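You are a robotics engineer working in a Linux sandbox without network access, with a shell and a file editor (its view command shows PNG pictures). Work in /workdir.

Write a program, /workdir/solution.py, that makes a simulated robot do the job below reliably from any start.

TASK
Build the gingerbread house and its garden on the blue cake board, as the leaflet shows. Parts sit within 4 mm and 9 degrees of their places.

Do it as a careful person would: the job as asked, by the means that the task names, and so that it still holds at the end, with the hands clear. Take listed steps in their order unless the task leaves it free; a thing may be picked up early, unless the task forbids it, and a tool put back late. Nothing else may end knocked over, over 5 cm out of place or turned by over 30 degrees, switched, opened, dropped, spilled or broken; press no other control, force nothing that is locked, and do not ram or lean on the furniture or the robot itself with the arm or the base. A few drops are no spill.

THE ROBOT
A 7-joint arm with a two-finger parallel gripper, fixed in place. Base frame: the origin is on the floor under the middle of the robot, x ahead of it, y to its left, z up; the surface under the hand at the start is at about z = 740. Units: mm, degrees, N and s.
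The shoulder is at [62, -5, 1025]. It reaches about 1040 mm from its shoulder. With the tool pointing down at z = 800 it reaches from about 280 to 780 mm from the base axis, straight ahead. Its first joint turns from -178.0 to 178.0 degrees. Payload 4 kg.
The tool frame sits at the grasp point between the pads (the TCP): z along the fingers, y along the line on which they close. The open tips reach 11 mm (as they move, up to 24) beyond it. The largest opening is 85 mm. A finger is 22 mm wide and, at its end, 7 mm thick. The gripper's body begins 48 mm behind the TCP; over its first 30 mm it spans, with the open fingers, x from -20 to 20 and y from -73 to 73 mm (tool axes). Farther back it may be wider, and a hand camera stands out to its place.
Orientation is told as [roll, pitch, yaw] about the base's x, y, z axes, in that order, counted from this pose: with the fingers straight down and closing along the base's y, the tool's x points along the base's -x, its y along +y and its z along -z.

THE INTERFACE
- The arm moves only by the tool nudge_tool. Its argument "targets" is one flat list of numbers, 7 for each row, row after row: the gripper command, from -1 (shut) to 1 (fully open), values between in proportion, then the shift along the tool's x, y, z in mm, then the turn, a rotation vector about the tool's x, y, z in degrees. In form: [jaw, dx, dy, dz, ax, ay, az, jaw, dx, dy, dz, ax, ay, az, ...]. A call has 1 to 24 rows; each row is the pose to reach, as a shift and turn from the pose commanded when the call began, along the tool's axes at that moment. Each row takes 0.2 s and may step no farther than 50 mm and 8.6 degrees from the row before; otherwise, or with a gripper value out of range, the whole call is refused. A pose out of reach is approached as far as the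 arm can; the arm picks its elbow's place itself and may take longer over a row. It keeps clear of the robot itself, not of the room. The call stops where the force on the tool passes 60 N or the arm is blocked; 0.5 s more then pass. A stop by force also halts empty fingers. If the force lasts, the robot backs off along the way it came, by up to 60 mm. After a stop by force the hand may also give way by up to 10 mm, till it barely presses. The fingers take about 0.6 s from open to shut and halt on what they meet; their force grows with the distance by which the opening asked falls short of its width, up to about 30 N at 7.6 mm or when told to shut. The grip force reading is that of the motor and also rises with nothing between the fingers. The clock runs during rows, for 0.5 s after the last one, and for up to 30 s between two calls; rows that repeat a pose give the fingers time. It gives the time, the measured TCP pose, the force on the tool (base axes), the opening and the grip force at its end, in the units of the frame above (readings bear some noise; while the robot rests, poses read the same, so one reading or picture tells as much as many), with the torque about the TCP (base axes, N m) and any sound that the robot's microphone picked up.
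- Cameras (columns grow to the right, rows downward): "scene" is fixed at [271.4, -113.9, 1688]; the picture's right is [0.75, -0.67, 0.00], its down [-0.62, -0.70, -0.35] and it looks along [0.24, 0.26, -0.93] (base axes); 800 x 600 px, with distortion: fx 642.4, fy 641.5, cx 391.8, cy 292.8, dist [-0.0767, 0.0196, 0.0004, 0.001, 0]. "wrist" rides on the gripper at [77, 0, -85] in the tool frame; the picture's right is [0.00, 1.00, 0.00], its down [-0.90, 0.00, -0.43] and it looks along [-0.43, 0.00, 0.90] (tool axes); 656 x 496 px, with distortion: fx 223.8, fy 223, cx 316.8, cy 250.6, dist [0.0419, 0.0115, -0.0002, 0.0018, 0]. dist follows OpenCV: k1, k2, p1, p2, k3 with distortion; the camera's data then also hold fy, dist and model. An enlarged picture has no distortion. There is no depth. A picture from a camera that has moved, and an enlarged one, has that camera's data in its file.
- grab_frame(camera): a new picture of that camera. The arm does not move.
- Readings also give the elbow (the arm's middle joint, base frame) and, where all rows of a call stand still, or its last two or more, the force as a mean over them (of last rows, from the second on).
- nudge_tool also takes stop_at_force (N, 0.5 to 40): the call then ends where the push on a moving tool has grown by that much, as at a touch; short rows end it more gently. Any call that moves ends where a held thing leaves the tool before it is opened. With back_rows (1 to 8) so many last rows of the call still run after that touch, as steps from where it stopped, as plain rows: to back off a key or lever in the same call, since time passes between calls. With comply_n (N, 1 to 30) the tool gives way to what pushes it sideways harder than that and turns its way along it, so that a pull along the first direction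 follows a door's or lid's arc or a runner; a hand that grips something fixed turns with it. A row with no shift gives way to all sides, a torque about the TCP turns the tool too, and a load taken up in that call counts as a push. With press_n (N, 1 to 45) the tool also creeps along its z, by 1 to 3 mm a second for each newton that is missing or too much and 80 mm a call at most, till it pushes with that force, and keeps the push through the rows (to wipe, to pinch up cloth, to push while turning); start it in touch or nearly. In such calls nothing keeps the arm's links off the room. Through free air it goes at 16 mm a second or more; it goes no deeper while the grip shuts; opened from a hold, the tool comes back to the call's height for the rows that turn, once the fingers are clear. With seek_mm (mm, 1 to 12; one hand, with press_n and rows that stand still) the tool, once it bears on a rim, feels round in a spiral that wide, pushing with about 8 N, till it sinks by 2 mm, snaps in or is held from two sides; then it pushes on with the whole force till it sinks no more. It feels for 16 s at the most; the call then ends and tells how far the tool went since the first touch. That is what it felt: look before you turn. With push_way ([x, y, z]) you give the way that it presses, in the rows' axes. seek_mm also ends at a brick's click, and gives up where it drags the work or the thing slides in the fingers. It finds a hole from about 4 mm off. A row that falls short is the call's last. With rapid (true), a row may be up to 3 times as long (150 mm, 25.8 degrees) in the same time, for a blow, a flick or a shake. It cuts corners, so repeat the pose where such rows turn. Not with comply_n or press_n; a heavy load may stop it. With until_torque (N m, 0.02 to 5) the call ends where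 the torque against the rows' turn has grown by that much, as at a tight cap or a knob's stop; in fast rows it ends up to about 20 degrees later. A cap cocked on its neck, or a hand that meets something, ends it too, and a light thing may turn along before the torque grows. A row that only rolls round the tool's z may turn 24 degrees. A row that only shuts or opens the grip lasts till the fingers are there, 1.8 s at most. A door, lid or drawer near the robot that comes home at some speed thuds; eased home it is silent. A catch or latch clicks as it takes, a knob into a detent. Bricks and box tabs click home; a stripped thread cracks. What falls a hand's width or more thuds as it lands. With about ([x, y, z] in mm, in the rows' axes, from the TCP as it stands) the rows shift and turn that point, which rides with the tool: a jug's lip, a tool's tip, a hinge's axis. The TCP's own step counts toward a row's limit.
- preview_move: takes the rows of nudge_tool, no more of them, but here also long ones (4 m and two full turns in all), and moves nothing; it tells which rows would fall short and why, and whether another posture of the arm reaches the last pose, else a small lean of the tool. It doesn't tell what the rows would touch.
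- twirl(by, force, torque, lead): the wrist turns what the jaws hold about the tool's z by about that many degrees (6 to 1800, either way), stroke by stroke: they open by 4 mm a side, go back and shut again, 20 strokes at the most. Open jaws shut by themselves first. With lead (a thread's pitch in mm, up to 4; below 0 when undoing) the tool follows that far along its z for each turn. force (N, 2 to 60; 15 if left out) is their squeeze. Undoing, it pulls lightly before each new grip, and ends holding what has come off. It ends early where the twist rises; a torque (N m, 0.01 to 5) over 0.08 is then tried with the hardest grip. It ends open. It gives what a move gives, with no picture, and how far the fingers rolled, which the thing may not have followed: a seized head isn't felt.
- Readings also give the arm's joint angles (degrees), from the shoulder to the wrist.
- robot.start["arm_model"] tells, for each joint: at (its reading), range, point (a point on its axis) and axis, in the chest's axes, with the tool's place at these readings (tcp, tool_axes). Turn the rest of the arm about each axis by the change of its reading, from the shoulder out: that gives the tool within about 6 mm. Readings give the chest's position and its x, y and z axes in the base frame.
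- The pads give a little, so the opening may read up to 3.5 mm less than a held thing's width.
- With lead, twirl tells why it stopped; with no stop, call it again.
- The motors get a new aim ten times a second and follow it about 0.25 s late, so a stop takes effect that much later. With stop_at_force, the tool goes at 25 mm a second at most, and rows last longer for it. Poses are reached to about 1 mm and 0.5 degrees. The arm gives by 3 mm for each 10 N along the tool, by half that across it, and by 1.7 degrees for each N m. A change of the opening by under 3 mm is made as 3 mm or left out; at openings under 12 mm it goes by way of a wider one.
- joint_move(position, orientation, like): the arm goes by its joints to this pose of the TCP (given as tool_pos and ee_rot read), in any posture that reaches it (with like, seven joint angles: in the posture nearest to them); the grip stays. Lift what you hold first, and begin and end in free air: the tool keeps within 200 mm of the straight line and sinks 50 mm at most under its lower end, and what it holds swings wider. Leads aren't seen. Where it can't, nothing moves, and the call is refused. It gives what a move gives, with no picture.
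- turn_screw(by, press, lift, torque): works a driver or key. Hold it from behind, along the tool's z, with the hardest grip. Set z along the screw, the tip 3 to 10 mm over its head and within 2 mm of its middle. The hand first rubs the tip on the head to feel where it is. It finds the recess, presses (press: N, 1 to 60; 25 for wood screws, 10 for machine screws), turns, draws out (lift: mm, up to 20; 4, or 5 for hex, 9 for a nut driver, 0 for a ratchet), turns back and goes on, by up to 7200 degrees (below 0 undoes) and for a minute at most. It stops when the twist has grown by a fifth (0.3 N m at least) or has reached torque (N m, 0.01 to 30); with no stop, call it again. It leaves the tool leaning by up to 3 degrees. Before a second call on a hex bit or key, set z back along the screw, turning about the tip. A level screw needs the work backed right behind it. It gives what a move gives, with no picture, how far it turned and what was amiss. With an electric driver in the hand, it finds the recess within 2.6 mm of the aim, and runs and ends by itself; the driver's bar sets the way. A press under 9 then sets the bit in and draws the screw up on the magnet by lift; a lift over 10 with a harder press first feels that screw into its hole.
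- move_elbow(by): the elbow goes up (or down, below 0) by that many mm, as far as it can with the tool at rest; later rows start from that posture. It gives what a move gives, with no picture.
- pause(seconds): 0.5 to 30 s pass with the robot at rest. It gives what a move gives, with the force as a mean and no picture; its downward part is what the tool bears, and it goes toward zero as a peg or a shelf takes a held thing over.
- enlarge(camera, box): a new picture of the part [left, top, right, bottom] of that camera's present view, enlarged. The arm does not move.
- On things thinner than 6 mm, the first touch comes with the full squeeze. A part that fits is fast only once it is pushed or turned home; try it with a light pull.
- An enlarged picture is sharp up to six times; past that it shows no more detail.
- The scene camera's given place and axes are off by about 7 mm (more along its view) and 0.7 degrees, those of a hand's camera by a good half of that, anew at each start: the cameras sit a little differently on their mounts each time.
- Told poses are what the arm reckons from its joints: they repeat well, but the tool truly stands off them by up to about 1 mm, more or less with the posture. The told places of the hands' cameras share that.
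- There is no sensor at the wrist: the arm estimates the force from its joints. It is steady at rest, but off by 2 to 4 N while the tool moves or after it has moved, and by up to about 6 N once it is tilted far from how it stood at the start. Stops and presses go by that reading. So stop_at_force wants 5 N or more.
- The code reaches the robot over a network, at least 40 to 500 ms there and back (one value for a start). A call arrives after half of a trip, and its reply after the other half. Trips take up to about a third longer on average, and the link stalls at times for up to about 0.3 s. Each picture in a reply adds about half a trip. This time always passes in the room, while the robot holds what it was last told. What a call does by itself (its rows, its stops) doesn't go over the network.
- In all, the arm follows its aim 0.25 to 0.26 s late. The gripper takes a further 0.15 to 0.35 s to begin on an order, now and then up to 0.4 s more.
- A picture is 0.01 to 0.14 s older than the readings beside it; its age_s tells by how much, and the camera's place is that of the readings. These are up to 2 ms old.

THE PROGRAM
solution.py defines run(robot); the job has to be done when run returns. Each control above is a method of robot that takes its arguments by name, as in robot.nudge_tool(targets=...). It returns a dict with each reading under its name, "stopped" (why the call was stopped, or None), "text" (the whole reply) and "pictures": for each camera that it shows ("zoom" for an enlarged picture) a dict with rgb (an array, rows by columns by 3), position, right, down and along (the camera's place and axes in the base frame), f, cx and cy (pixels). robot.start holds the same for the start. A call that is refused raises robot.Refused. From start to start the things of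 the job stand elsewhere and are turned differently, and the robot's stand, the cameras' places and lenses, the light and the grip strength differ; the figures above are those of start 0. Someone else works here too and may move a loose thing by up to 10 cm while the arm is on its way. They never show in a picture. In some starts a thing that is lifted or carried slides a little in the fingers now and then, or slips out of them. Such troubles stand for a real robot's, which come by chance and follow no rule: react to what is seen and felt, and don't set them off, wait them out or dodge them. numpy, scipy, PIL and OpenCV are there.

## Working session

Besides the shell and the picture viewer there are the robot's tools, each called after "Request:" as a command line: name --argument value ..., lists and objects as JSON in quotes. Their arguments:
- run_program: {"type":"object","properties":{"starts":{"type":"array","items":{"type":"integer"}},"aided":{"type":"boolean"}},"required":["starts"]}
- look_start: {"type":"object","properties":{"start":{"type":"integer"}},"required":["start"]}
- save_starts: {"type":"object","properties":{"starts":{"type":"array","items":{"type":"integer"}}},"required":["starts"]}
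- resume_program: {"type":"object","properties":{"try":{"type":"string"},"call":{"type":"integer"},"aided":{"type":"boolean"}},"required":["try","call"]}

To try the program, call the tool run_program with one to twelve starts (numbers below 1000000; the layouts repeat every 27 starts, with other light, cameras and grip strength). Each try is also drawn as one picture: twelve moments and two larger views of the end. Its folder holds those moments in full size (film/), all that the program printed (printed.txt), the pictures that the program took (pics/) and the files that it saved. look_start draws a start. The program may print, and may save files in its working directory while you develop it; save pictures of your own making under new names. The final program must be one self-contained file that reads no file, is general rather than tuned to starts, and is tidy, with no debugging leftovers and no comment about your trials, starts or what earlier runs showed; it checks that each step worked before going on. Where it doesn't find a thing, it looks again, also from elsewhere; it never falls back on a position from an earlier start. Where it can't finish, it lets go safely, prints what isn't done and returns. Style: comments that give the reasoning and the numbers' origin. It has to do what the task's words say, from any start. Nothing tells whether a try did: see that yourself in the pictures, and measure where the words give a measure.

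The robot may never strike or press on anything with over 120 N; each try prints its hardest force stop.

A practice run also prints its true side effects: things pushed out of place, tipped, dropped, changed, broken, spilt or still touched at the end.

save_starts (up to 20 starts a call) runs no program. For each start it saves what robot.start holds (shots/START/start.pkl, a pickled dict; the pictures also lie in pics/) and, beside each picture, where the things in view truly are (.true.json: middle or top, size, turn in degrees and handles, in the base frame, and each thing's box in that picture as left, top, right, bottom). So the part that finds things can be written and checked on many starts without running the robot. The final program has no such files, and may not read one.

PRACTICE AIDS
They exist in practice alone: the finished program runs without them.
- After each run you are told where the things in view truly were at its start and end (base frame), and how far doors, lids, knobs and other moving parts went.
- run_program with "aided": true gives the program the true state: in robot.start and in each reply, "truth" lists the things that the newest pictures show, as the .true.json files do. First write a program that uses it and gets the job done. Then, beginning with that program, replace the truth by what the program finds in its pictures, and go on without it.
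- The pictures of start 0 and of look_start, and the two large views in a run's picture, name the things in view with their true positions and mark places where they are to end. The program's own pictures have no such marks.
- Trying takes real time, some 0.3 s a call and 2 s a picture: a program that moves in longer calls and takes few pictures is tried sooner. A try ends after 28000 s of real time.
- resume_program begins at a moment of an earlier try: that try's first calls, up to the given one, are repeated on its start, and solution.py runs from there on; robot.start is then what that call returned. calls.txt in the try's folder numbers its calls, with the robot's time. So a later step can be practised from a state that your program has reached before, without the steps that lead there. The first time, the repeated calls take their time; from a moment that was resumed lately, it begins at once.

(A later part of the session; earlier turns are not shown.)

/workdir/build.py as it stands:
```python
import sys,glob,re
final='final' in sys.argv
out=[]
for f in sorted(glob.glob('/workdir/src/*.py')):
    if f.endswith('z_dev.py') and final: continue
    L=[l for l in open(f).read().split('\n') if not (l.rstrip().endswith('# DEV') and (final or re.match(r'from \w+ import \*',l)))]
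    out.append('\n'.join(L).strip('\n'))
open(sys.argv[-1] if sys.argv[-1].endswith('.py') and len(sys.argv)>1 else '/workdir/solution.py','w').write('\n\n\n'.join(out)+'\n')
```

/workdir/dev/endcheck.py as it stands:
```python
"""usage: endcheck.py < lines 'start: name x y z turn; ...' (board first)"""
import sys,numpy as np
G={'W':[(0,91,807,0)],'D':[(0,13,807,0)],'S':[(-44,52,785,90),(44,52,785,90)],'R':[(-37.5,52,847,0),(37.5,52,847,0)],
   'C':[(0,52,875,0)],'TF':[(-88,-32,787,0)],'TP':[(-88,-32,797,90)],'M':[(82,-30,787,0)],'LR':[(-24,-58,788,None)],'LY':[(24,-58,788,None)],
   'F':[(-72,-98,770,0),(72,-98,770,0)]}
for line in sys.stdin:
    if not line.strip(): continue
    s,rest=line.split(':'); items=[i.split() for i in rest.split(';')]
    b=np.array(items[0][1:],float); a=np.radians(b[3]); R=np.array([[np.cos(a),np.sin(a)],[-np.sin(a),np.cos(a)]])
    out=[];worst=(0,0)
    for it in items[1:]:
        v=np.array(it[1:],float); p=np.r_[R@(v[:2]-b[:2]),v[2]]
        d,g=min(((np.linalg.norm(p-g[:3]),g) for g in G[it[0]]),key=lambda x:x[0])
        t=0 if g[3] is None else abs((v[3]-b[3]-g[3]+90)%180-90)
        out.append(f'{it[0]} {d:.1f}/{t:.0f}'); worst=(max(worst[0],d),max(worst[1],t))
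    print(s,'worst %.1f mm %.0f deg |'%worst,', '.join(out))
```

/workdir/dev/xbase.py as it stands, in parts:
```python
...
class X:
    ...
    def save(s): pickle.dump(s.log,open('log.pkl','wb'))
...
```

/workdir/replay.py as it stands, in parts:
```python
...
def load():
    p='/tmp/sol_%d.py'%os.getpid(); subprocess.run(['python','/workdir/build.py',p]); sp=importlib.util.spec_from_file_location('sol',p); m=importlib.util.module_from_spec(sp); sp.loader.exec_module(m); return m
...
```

Request:
run_program --starts '[2032,2057]' --aided true

```text
start 2032: the program ran to its end; ended at 163 s after 55 calls; force stops 0; side effects: none; picture: runs/107_start2032/film.png
truly, at the start (base frame, mm): blue cake board middle [263.0, 485.0, 754.0], turned -143.0 degrees; gingerbread window gable middle [187.0, 736.0, 803.0], turned -45.0 degrees; gingerbread door gable middle [219.0, 768.0, 803.0], turned -45.0 degrees; gingerbread side piece middle [28.0, 577.0, 781.0], turned -45.0 degrees; gingerbread side piece middle [60.0, 609.0, 781.0], turned -45.0 degrees; gingerbread roof piece middle [421.0, 325.0, 762.0], turned 45.0 degrees; gingerbread roof piece middle [486.0, 390.0, 762.0], turned 45.0 degrees; gingerbread chimney middle [542.0, 446.0, 768.0], turned -45.0 degrees; forked tree half middle [124.0, 672.0, 783.0], turned -45.0 degrees; pointed tree half middle [155.0, 704.0, 793.0], turned -45.0 degrees; gingerbread figure middle [92.0, 641.0, 783.0], turned -45.0 degrees; red lollipop middle [574.0, 411.0, 784.0], turned -45.0 degrees; yellow lollipop middle [511.0, 479.0, 784.0], turned -45.0 degrees; gingerbread fence middle [347.0, 251.0, 766.0], turned -45.0 degrees; gingerbread fence middle [377.0, 281.0, 766.0], turned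 -45.0 degrees; dolly peg middle [-36.0, 672.0, 747.0], turned -40.0 degrees
truly, at the end (base frame, mm): blue cake board middle [263.0, 485.0, 754.0], turned -143.0 degrees; gingerbread window gable middle [187.0, 736.0, 803.0], turned -45.0 degrees; gingerbread door gable middle [219.0, 768.0, 803.0], turned -45.0 degrees; gingerbread side piece middle [28.0, 577.0, 781.0], turned -45.0 degrees; gingerbread side piece middle [60.0, 609.0, 781.0], turned -45.0 degrees; gingerbread roof piece middle [421.0, 325.0, 762.0], turned 45.0 degrees; gingerbread roof piece middle [486.0, 390.0, 762.0], turned 45.0 degrees; gingerbread chimney middle [542.0, 446.0, 768.0], turned -45.0 degrees; forked tree half middle [124.0, 672.0, 783.0], turned -45.0 degrees; pointed tree half middle [155.0, 704.0, 793.0], turned -45.0 degrees; gingerbread figure middle [92.0, 641.0, 783.0], turned -45.0 degrees; red lollipop middle [574.0, 411.0, 784.0], turned -45.0 degrees; yellow lollipop middle [511.0, 479.0, 784.0], turned -45.0 degrees; gingerbread fence middle [347.0, 251.0, 766.0], turned -45.0 degrees; gingerbread fence middle [377.0, 281.0, 766.0], turned -45.0 degrees; peg block middle [467.0, 142.0, 760.0], turned -45.0 degrees
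window gable [218. 629. 837.] -> [ 218.  629. 1040.]
right side piece [125. 585. 848.] -> [ 125.  585. 1040.]
chimney [609. 489. 856.] -> [ 578.  454. 1040.]
red lollipop [583. 335. 843.] -> [ 582.  335. 1040.]
left fence [356. 175. 826.] -> [ 356.  175. 1040.]

start 2057: the program ran to its end; ended at 165 s after 53 calls; force stops 0; side effects: none; picture: runs/107_start2057/film.png
truly, at the start (base frame, mm): blue cake board middle [399.0, 557.0, 754.0], turned 129.0 degrees; gingerbread window gable middle [251.0, 737.0, 803.0], turned -46.0 degrees; gingerbread door gable middle [284.0, 768.0, 803.0], turned -46.0 degrees; gingerbread side piece middle [89.0, 581.0, 781.0], turned -46.0 degrees; gingerbread side piece middle [121.0, 612.0, 781.0], turned -46.0 degrees; gingerbread roof piece middle [492.0, 325.0, 762.0], turned 45.0 degrees; gingerbread roof piece middle [557.0, 390.0, 762.0], turned 45.0 degrees; gingerbread chimney middle [628.0, 489.0, 758.0], turned -51.0 degrees; forked tree half middle [186.0, 674.0, 783.0], turned -46.0 degrees; pointed tree half middle [219.0, 705.0, 793.0], turned -46.0 degrees; gingerbread figure middle [154.0, 643.0, 783.0], turned -46.0 degrees; red lollipop middle [645.0, 411.0, 784.0], turned -45.0 degrees; yellow lollipop middle [599.0, 452.0, 757.0], turned -53.0 degrees; gingerbread fence middle [418.0, 251.0, 766.0], turned -45.0 degrees; gingerbread fence middle [448.0, 281.0, 766.0], turned -45.0 degrees; dolly peg middle [35.0, 672.0, 747.0], turned -40.0 degrees
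truly, at the end (base frame, mm): blue cake board middle [399.0, 557.0, 754.0], turned 129.0 degrees; gingerbread window gable middle [251.0, 737.0, 803.0], turned -46.0 degrees; gingerbread door gable middle [284.0, 768.0, 803.0], turned -46.0 degrees; gingerbread side piece middle [89.0, 581.0, 781.0], turned -46.0 degrees; gingerbread side piece middle [121.0, 612.0, 781.0], turned -46.0 degrees; gingerbread roof piece middle [492.0, 325.0, 762.0], turned 45.0 degrees; gingerbread roof piece middle [557.0, 390.0, 762.0], turned 45.0 degrees; gingerbread chimney middle [628.0, 489.0, 758.0], turned -51.0 degrees; forked tree half middle [186.0, 674.0, 783.0], turned -46.0 degrees; pointed tree half middle [219.0, 705.0, 793.0], turned -46.0 degrees; gingerbread figure middle [154.0, 643.0, 783.0], turned -46.0 degrees; red lollipop middle [645.0, 411.0, 784.0], turned -45.0 degrees; yellow lollipop middle [599.0, 452.0, 757.0], turned -53.0 degrees; gingerbread fence middle [418.0, 251.0, 766.0], turned -45.0 degrees; gingerbread fence middle [448.0, 281.0, 766.0], turned -45.0 degrees; flat holder middle [517.0, 350.0, 752.0], turned -45.0 degrees
window gable [179. 667. 924.] -> [ 180.  666. 1040.]
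right side piece [ 45. 623. 874.] -> [  45.  623. 1040.]
chimney [629. 491. 838.] -> [ 582.  460. 1040.]
red lollipop [591. 480. 830.] -> [ 591.  480. 1040.]
left fence [339. 261. 859.] -> [ 340.  261. 1040.]
```

```bash
cd /workdir && python build.py final && cmp solution.py bak/solution_final_106.py && echo same && tail -12 solution.py
```

```text
same
                self.let_go()
            arm.follow([arm.chain.drawn_in(shifted(arm.aim, 80 * Z))])


def run(robot):
    builder = Builder(robot)
    try:
        builder.build()
        print("All parts are in their places.")
    except TROUBLE as trouble:
        builder.give_up()
        print(f"Stopped: {trouble}. Not in place: {', '.join(p.name for p in builder.undone())}.")
```

Request:
run_program --starts '[2050,2051,2052,2053,2054,2084]'

```text
start 2050: the program ran to its end; ended at 667 s after 285 calls; force stops 0; side effects: none; picture: runs/108_start2050/film.png
truly, at the start (base frame, mm): blue cake board middle [461.0, 269.0, 754.0], turned 173.0 degrees; gingerbread window gable middle [553.0, 491.0, 803.0], turned -89.0 degrees; gingerbread door gable middle [598.0, 492.0, 803.0], turned -89.0 degrees; gingerbread side piece middle [328.0, 487.0, 781.0], turned -89.0 degrees; gingerbread side piece middle [373.0, 488.0, 781.0], turned -89.0 degrees; gingerbread roof piece middle [421.0, 48.0, 762.0], turned -1.0 degrees; gingerbread roof piece middle [513.0, 45.0, 762.0], turned -1.0 degrees; gingerbread chimney middle [591.0, 44.0, 768.0], turned -91.0 degrees; forked tree half middle [463.0, 490.0, 783.0], turned -89.0 degrees; pointed tree half middle [508.0, 490.0, 793.0], turned -89.0 degrees; gingerbread figure middle [418.0, 489.0, 783.0], turned -89.0 degrees;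 red lollipop middle [589.0, -4.0, 784.0], turned -91.0 degrees; yellow lollipop middle [593.0, 89.0, 784.0], turned -91.0 degrees; gingerbread fence middle [316.0, 50.0, 766.0], turned -91.0 degrees; gingerbread fence middle [358.0, 49.0, 766.0], turned -91.0 degrees; folded t-shirt middle [513.0, -153.0, 771.0], turned -89.0 degrees
truly, at the end (base frame, mm): blue cake board middle [461.0, 269.0, 754.0], turned 173.0 degrees; gingerbread window gable middle [450.0, 179.0, 807.0], turned 173.0 degrees; gingerbread door gable middle [460.0, 257.0, 807.0], turned 173.0 degrees; gingerbread roof piece middle [492.0, 212.0, 847.0], turned -7.0 degrees; gingerbread roof piece middle [418.0, 222.0, 847.0], turned -7.0 degrees; gingerbread chimney middle [455.0, 217.0, 875.0], turned 173.0 degrees; forked tree half middle [552.0, 289.0, 787.0], turned 173.0 degrees; pointed tree half middle [553.0, 289.0, 797.0], turned -98.0 degrees; gingerbread figure middle [383.0, 310.0, 787.0], turned 173.0 degrees; red lollipop middle [494.0, 324.0, 788.0], turned -52.0 degrees; yellow lollipop middle [446.0, 329.0, 788.0], turned -67.0 degrees; gingerbread fence middle [545.0, 357.0, 770.0], turned 172.0 degrees; gingerbread fence middle [402.0, 376.0, 770.0], turned 173.0 degrees; flat holder middle [455.0, 47.0, 752.0], turned -91.0 degrees; peg block middle [330.0, -130.0, 760.0], turned -90.0 degrees; folded t-shirt middle [513.0, -153.0, 771.0], turned -89.0 degrees
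All parts are in their places.

start 2051: the program ran to its end; ended at 553 s after 278 calls; force stops 0; side effects: none; picture: runs/108_start2051/film.png
truly, at the start (base frame, mm): blue cake board middle [541.0, 258.0, 754.0], turned -84.0 degrees; gingerbread window gable middle [603.0, 488.0, 803.0], turned -90.0 degrees; gingerbread door gable middle [648.0, 488.0, 803.0], turned -90.0 degrees; gingerbread side piece middle [378.0, 488.0, 781.0], turned -90.0 degrees; gingerbread side piece middle [423.0, 488.0, 781.0], turned -90.0 degrees; gingerbread roof piece middle [478.0, 32.0, 762.0], turned 0.0 degrees; gingerbread roof piece middle [570.0, 32.0, 762.0], turned 0.0 degrees; gingerbread chimney middle [648.0, 32.0, 768.0], turned -90.0 degrees; forked tree half middle [513.0, 488.0, 783.0], turned -90.0 degrees; pointed tree half middle [558.0, 488.0, 793.0], turned -90.0 degrees; gingerbread figure middle [468.0, 488.0, 783.0], turned -90.0 degrees; red lollipop middle [647.0, -16.0, 784.0], turned -90.0 degrees; yellow lollipop middle [650.0, 77.0, 784.0], turned -90.0 degrees; gingerbread fence middle [373.0, 32.0, 766.0], turned -90.0 degrees; gingerbread fence middle [415.0, 32.0, 766.0], turned -90.0 degrees; flat holder middle [513.0, 32.0, 752.0], turned -90.0 degrees
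truly, at the end (base frame, mm): blue cake board middle [541.0, 258.0, 754.0], turned -84.0 degrees; gingerbread window gable middle [631.0, 268.0, 807.0], turned -84.0 degrees; gingerbread door gable middle [554.0, 259.0, 807.0], turned -84.0 degrees; gingerbread roof piece middle [590.0, 301.0, 847.0], turned 96.0 degrees; gingerbread roof piece middle [597.0, 226.0, 847.0], turned 96.0 degrees; gingerbread chimney middle [594.0, 263.0, 875.0], turned -84.0 degrees; forked tree half middle [500.0, 342.0, 787.0], turned -84.0 degrees; pointed tree half middle [500.0, 342.0, 797.0], turned -174.0 degrees; gingerbread figure middle [520.0, 173.0, 787.0], turned -84.0 degrees; red lollipop middle [480.0, 276.0, 788.0], turned -54.0 degrees; yellow lollipop middle [486.0, 228.0, 788.0], turned -83.0 degrees; gingerbread fence middle [436.0, 320.0, 770.0], turned -84.0 degrees; gingerbread fence middle [451.0, 176.0, 770.0], turned -84.0 degrees
All parts are in their places.

start 2052: the program ran to its end; ended at 755 s after 327 calls; force stops 0; side effects: none; picture: runs/108_start2052/film.png
truly, at the start (base frame, mm): blue cake board middle [528.0, 159.0, 754.0], turned -86.0 degrees; gingerbread window gable middle [572.0, 387.0, 803.0], turned -90.0 degrees; gingerbread door gable middle [617.0, 387.0, 803.0], turned -90.0 degrees; gingerbread side piece middle [347.0, 389.0, 781.0], turned -90.0 degrees; gingerbread side piece middle [392.0, 389.0, 781.0], turned -90.0 degrees; gingerbread roof piece middle [428.0, -68.0, 762.0], turned 0.0 degrees; gingerbread roof piece middle [520.0, -68.0, 762.0], turned 0.0 degrees; gingerbread chimney middle [655.0, -58.0, 751.0], turned 106.0 degrees; forked tree half middle [482.0, 388.0, 783.0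], turned -90.0 degrees; pointed tree half middle [527.0, 388.0, 793.0], turned -90.0 degrees; gingerbread figure middle [437.0, 388.0, 783.0], turned -90.0 degrees; red lollipop middle [582.0, -94.0, 758.0], turned -14.0 degrees; yellow lollipop middle [599.0, -23.0, 784.0], turned -90.0 degrees; gingerbread fence middle [323.0, -68.0, 766.0], turned -90.0 degrees; gingerbread fence middle [365.0, -68.0, 766.0], turned -90.0 degrees; folded t-shirt middle [513.0, -253.0, 771.0], turned -89.0 degrees
truly, at the end (base frame, mm): blue cake board middle [528.0, 159.0, 754.0], turned -86.0 degrees; gingerbread window gable middle [618.0, 165.0, 807.0], turned -86.0 degrees; gingerbread door gable middle [541.0, 160.0, 807.0], turned -86.0 degrees; gingerbread roof piece middle [577.0, 200.0, 847.0], turned -86.0 degrees; gingerbread roof piece middle [583.0, 125.0, 847.0], turned 94.0 degrees; gingerbread chimney middle [579.0, 162.0, 875.0], turned 94.0 degrees; forked tree half middle [489.0, 244.0, 787.0], turned -85.0 degrees; pointed tree half middle [489.0, 245.0, 797.0], turned -176.0 degrees; gingerbread figure middle [504.0, 74.0, 787.0], turned -86.0 degrees; red lollipop middle [466.0, 179.0, 788.0], turned 142.0 degrees; yellow lollipop middle [471.0, 131.0, 788.0], turned -70.0 degrees; gingerbread fence middle [425.0, 224.0, 770.0], turned 94.0 degrees; gingerbread fence middle [435.0, 80.0, 770.0], turned 94.0 degrees; slotted holder middle [482.0, 388.0, 749.0], turned -90.0 degrees; dolly peg middle [350.0, 501.0, 747.0], turned -85.0 degrees
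All parts are in their places.

start 2053: the program ran to its end; ended at 564 s after 278 calls; force stops 0; side effects: none; picture: runs/108_start2053/film.png
truly, at the start (base frame, mm): blue cake board middle [206.0, 498.0, 754.0], turned 50.0 degrees; gingerbread window gable middle [149.0, 746.0, 803.0], turned -46.0 degrees; gingerbread door gable middle [182.0, 777.0, 803.0], turned -46.0 degrees; gingerbread side piece middle [-13.0, 590.0, 781.0], turned -46.0 degrees; gingerbread side piece middle [19.0, 621.0, 781.0], turned -46.0 degrees; gingerbread roof piece middle [351.0, 325.0, 762.0], turned 45.0 degrees; gingerbread roof piece middle [416.0, 390.0, 762.0], turned 45.0 degrees; gingerbread chimney middle [471.0, 446.0, 768.0], turned -45.0 degrees; forked tree half middle [84.0, 683.0, 783.0], turned -46.0 degrees; pointed tree half middle [117.0, 715.0, 793.0], turned -46.0 degrees; gingerbread figure middle [52.0, 652.0, 783.0], turned -46.0 degrees; red lollipop middle [504.0, 411.0, 784.0], turned -45.0 degrees; yellow lollipop middle [443.0, 514.0, 753.0], turned 25.0 degrees; gingerbread fence middle [276.0, 251.0, 766.0], turned -45.0 degrees; gingerbread fence middle [306.0, 281.0, 766.0], turned -45.0 degrees; flat holder middle [375.0, 350.0, 752.0], turned -45.0 degrees
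truly, at the end (base frame, mm): blue cake board middle [206.0, 498.0, 754.0], turned 50.0 degrees; gingerbread window gable middle [136.0, 557.0, 807.0], turned -130.0 degrees; gingerbread door gable middle [196.0, 506.0, 807.0], turned -130.0 degrees; gingerbread roof piece middle [141.0, 503.0, 847.0], turned 50.0 degrees; gingerbread roof piece middle [190.0, 560.0, 847.0], turned 50.0 degrees; gingerbread chimney middle [166.0, 531.0, 875.0], turned -130.0 degrees; forked tree half middle [173.0, 410.0, 787.0], turned -130.0 degrees; pointed tree half middle [173.0, 410.0, 797.0], turned -40.0 degrees; gingerbread figure middle [281.0, 540.0, 787.0], turned -130.0 degrees; red lollipop middle [236.0, 439.0, 788.0], turned -25.0 degrees; yellow lollipop middle [265.0, 479.0, 788.0], turned -40.0 degrees; gingerbread fence middle [234.0, 380.0, 770.0], turned -130.0 degrees; gingerbread fence middle [327.0, 490.0, 770.0], turned -130.0 degrees; flat holder middle [375.0, 350.0, 752.0], turned -45.0 degrees; peg block middle [396.0, 141.0, 760.0], turned -45.0 degrees; folded t-shirt middle [541.0, 255.0, 771.0], turned -44.0 degrees
All parts are in their places.

start 2054: the program ran to its end; ended at 560 s after 276 calls; force stops 0; side effects: none; picture: runs/108_start2054/film.png
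truly, at the start (base frame, mm): blue cake board middle [508.0, 214.0, 754.0], turned 10.0 degrees; gingerbread window gable middle [603.0, 438.0, 803.0], turned -90.0 degrees; gingerbread door gable middle [648.0, 438.0, 803.0], turned -90.0 degrees; gingerbread side piece middle [378.0, 438.0, 781.0], turned -90.0 degrees; gingerbread side piece middle [423.0, 438.0, 781.0], turned -90.0 degrees; gingerbread roof piece middle [478.0, -18.0, 762.0], turned 0.0 degrees; gingerbread roof piece middle [570.0, -18.0, 762.0], turned 0.0 degrees; gingerbread chimney middle [648.0, -18.0, 768.0], turned -90.0 degrees; forked tree half middle [513.0, 438.0, 783.0], turned -90.0 degrees; pointed tree half middle [558.0, 438.0, 793.0], turned -90.0 degrees; gingerbread figure middle [468.0, 438.0, 783.0], turned -90.0 degrees; red lollipop middle [647.0, -66.0, 784.0], turned -90.0 degrees; yellow lollipop middle [650.0, 27.0, 784.0], turned -90.0 degrees; gingerbread fence middle [373.0, -18.0, 766.0], turned -90.0 degrees; gingerbread fence middle [415.0, -18.0, 766.0], turned -90.0 degrees; slotted holder middle [513.0, 438.0, 749.0], turned -90.0 degrees
truly, at the end (base frame, mm): blue cake board middle [508.0, 214.0, 754.0], turned 10.0 degrees; gingerbread window gable middle [492.0, 303.0, 807.0], turned -170.0 degrees; gingerbread door gable middle [505.0, 227.0, 807.0], turned -170.0 degrees; gingerbread side piece middle [456.0, 258.0, 785.0], turned -80.0 degrees; gingerbread side piece middle [542.0, 273.0, 785.0], turned -80.0 degrees; gingerbread roof piece middle [462.0, 259.0, 847.0], turned 10.0 degrees; gingerbread roof piece middle [535.0, 272.0, 847.0], turned 10.0 degrees; gingerbread chimney middle [499.0, 266.0, 875.0], turned 10.0 degrees; forked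 tree half middle [426.0, 167.0, 787.0], turned -170.0 degrees; pointed tree half middle [426.0, 167.0, 797.0], turned -80.0 degrees; gingerbread figure middle [593.0, 198.0, 787.0], turned -170.0 degrees; red lollipop middle [494.0, 150.0, 788.0], turned -50.0 degrees; yellow lollipop middle [540.0, 158.0, 788.0], turned -66.0 degrees; gingerbread fence middle [454.0, 105.0, 770.0], turned 10.0 degrees; gingerbread fence middle [595.0, 130.0, 770.0], turned 10.0 degrees
All parts are in their places.

start 2084: the program ran to its end; ended at 622 s after 288 calls; force stops 0; side effects: none; picture: runs/108_start2084/film.png
truly, at the start (base frame, mm): blue cake board middle [399.0, 557.0, 754.0], turned 129.0 degrees; gingerbread window gable middle [251.0, 737.0, 803.0], turned -46.0 degrees; gingerbread door gable middle [284.0, 768.0, 803.0], turned -46.0 degrees; gingerbread side piece middle [89.0, 581.0, 781.0], turned -46.0 degrees; gingerbread side piece middle [121.0, 612.0, 781.0], turned -46.0 degrees; gingerbread roof piece middle [492.0, 325.0, 762.0], turned 45.0 degrees; gingerbread roof piece middle [557.0, 390.0, 762.0], turned 45.0 degrees; gingerbread chimney middle [628.0, 489.0, 758.0], turned -51.0 degrees; forked tree half middle [186.0, 674.0, 783.0], turned -46.0 degrees; pointed tree half middle [219.0, 705.0, 793.0], turned -46.0 degrees; gingerbread figure middle [154.0, 643.0, 783.0], turned -46.0 degrees; red lollipop middle [645.0, 411.0, 784.0], turned -45.0 degrees; yellow lollipop middle [599.0, 452.0, 757.0], turned -53.0 degrees; gingerbread fence middle [418.0, 251.0, 766.0], turned -45.0 degrees; gingerbread fence middle [448.0, 281.0, 766.0], turned -45.0 degrees; slotted holder middle [186.0, 674.0, 749.0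], turned -46.0 degrees
truly, at the end (base frame, mm): blue cake board middle [399.0, 557.0, 754.0], turned 129.0 degrees; gingerbread window gable middle [329.0, 500.0, 807.0], turned -51.0 degrees; gingerbread door gable middle [390.0, 549.0, 807.0], turned -51.0 degrees; gingerbread side piece middle [387.0, 492.0, 785.0], turned -141.0 degrees; gingerbread side piece middle [332.0, 560.0, 785.0], turned -141.0 degrees; gingerbread roof piece middle [384.0, 496.0, 847.0], turned 129.0 degrees; gingerbread roof piece middle [336.0, 554.0, 847.0], turned 129.0 degrees; gingerbread chimney middle [360.0, 525.0, 875.0], turned -51.0 degrees; forked tree half middle [480.0, 509.0, 787.0], turned -51.0 degrees; pointed tree half middle [480.0, 510.0, 797.0], turned -141.0 degrees; gingerbread figure middle [371.0, 639.0, 787.0], turned -51.0 degrees; red lollipop middle [459.0, 575.0, 788.0], turned -36.0 degrees; yellow lollipop middle [431.0, 611.0, 788.0], turned 123.0 degrees; gingerbread fence middle [521.0, 563.0, 770.0], turned 129.0 degrees; gingerbread fence middle [430.0, 676.0, 770.0], turned 129.0 degrees; peg block middle [537.0, 142.0, 760.0], turned -45.0 degrees
All parts are in their places.
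```

```bash
cd /workdir && cmp solution.py bak/solution_final_106.py && echo same; for d in runs/108_*; do f=$(ls $d/pics/*.json | grep -v true | tail -1); python -c "
import json;d=json.load(open('$f'));print('$d'[5:],round(d['position'][2]),end='; ')"; done; echo; python dev/endcheck.py <<'EOF'
2050: B 461 269 754 173; W 450 179 807 173; D 460 257 807 173; R 492 212 847 -7; R 418 222 847 -7; C 455 217 875 173; TF 552 289 787 173; TP 553 289 797 -98; M 383 310 787 173; LR 494 324 788 0; LY 446 329 788 0; F 545 357 770 172; F 402 376 770 173
2051: B 541 258 754 -84; W 631 268 807 -84; D 554 259 807 -84; R 590 301 847 96; R 597 226 847 96; C 594 263 875 -84; TF 500 342 787 -84; TP 500 342 797 -174; M 520 173 787 -84; LR 480 276 788 0; LY 486 228 788 0; F 436 320 770 -84; F 451 176 770 -84
2052: B 528 159 754 -86; W 618 165 807 -86; D 541 160 807 -86; R 577 200 847 -86; R 583 125 847 94; C 579 162 875 94; TF 489 244 787 -85; TP 489 245 797 -176; M 504 74 787 -86; LR 466 179 788 0; LY 471 131 788 0; F 425 224 770 94; F 435 80 770 94
2053: B 206 498 754 50; W 136 557 807 -130; D 196 506 807 -130; R 141 503 847 50; R 190 560 847 50; C 166 531 875 -130; TF 173 410 787 -130; TP 173 410 797 -40; M 281 540 787 -130; LR 236 439 788 0; LY 265 479 788 0; F 234 380 770 -130; F 327 490 770 -130
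2054: B 508 214 754 10; W 492 303 807 -170; D 505 227 807 -170; S 456 258 785 -80; S 542 273 785 -80; R 462 259 847 10; R 535 272 847 10; C 499 266 875 10; TF 426 167 787 -170; TP 426 167 797 -80; M 593 198 787 -170; LR 494 150 788 0; LY 540 158 788 0; F 454 105 770 10; F 595 130 770 10
2084: B 399 557 754 129; W 329 500 807 -51; D 390 549 807 -51; S 387 492 785 -141; S 332 560 785 -141; R 384 496 847 129; R 336 554 847 129; C 360 525 875 -51; TF 480 509 787 -51; TP 480 510 797 -141; M 371 639 787 -51; LR 459 575 788 0; LY 431 611 788 0; F 521 563 770 129; F 430 676 770 129
EOF
grep -n -i -E "\bDEV\b|truth|imwrite|pickle|open\(|trial|start [0-9]" solution.py | head; python - <<'EOF'
from PIL import Image
names=['106_start2043','106_start2044','106_start2048','106_start2049','108_start2050','108_start2051','108_start2052','108_start2053','108_start2054','108_start2084']
import glob
out=Image.new('RGB',(1600,900))
for i,n in enumerate(names):
    f=sorted(glob.glob(f'runs/{n}/film/*'))
    f=[x for x in f if x.endswith(('.png','.jpg'))]
    if i==0: print(f)
    im=Image.open(sorted(glob.glob(f'runs/{n}/pics/*_zoom.png'))[-2]).convert('RGB'); im.thumbnail((400,300))
    out.paste(im,(400*(i%4),300*(i//4)))
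out.save('ends_final.jpg',quality=88)
EOF
```

```text
same
108_start2050 1205; 108_start2051 1205; 108_start2052 1206; 108_start2053 1205; 108_start2054 1205; 108_start2084 1205; 
2050 worst 2.1 mm 1 deg | W 0.3/0, D 1.1/0, R 0.8/0, R 0.6/0, C 0.5/0, TF 1.1/0, TP 1.3/1, M 1.3/0, LR 2.1/0, LY 1.8/0, F 0.8/1, F 1.1/0
2051 worst 1.4 mm 0 deg | W 0.7/0, D 0.4/0, R 1.2/0, R 0.4/0, C 1.4/0, TF 0.2/0, TP 0.2/0, M 0.4/0, LR 0.8/0, LY 0.2/0, F 0.6/0, F 0.2/0
2052 worst 2.5 mm 1 deg | W 0.9/0, D 0.1/0, R 0.3/0, R 0.6/0, C 1.1/0, TF 1.1/1, TP 1.0/0, M 1.1/0, LR 2.5/0, LY 0.8/0, F 0.2/0, F 0.4/0
2053 worst 3.5 mm 0 deg | W 0.6/0, D 0.4/0, R 1.1/0, R 0.3/0, C 0.5/0, TF 0.9/0, TP 0.9/0, M 1.7/0, LR 3.5/0, LY 0.9/0, F 0.8/0, F 0.4/0
2054 worst 3.5 mm 0 deg | W 0.6/0, D 0.8/0, S 0.6/0, S 0.3/0, R 0.3/0, R 0.9/0, C 0.8/0, TF 0.9/0, TP 0.9/0, M 1.2/0, LR 2.7/0, LY 3.5/0, F 0.1/0, F 0.9/0
2084 worst 2.3 mm 0 deg | W 0.8/0, D 1.1/0, S 2.1/0, S 1.9/0, R 2.0/0, R 1.2/0, C 1.6/0, TF 0.8/0, TP 1.5/0, M 0.7/0, LR 0.2/0, LY 2.3/0, F 0.6/0, F 1.4/0
['runs/106_start2043/film/00_0s.png', 'runs/106_start2043/film/01_27s.png', 'runs/106_start2043/film/02_58s.png', 'runs/106_start2043/film/03_92s.png', 'runs/106_start2043/film/04_139s.png', 'runs/106_start2043/film/05_176s.png', 'runs/106_start2043/film/06_221s.png', 'runs/106_start2043/film/07_287s.png', 'runs/106_start2043/film/08_355s.png', 'runs/106_start2043/film/09_441s.png', 'runs/106_start2043/film/10_565s.png', 'runs/106_start2043/film/11_696s.png']
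```

View /workdir/ends_final.jpg

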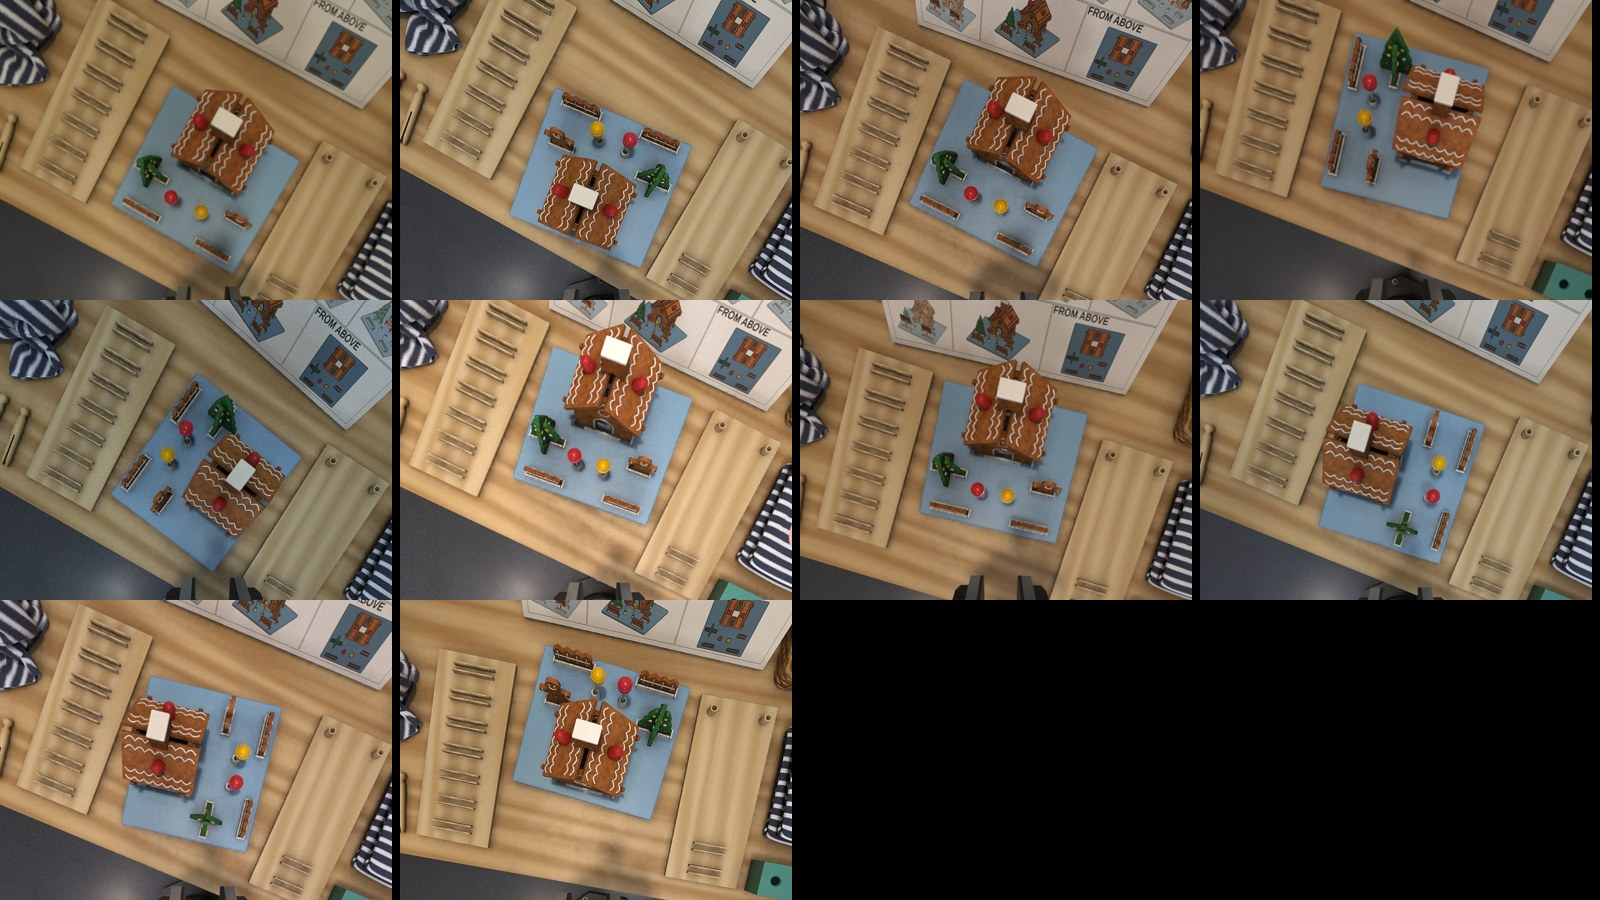

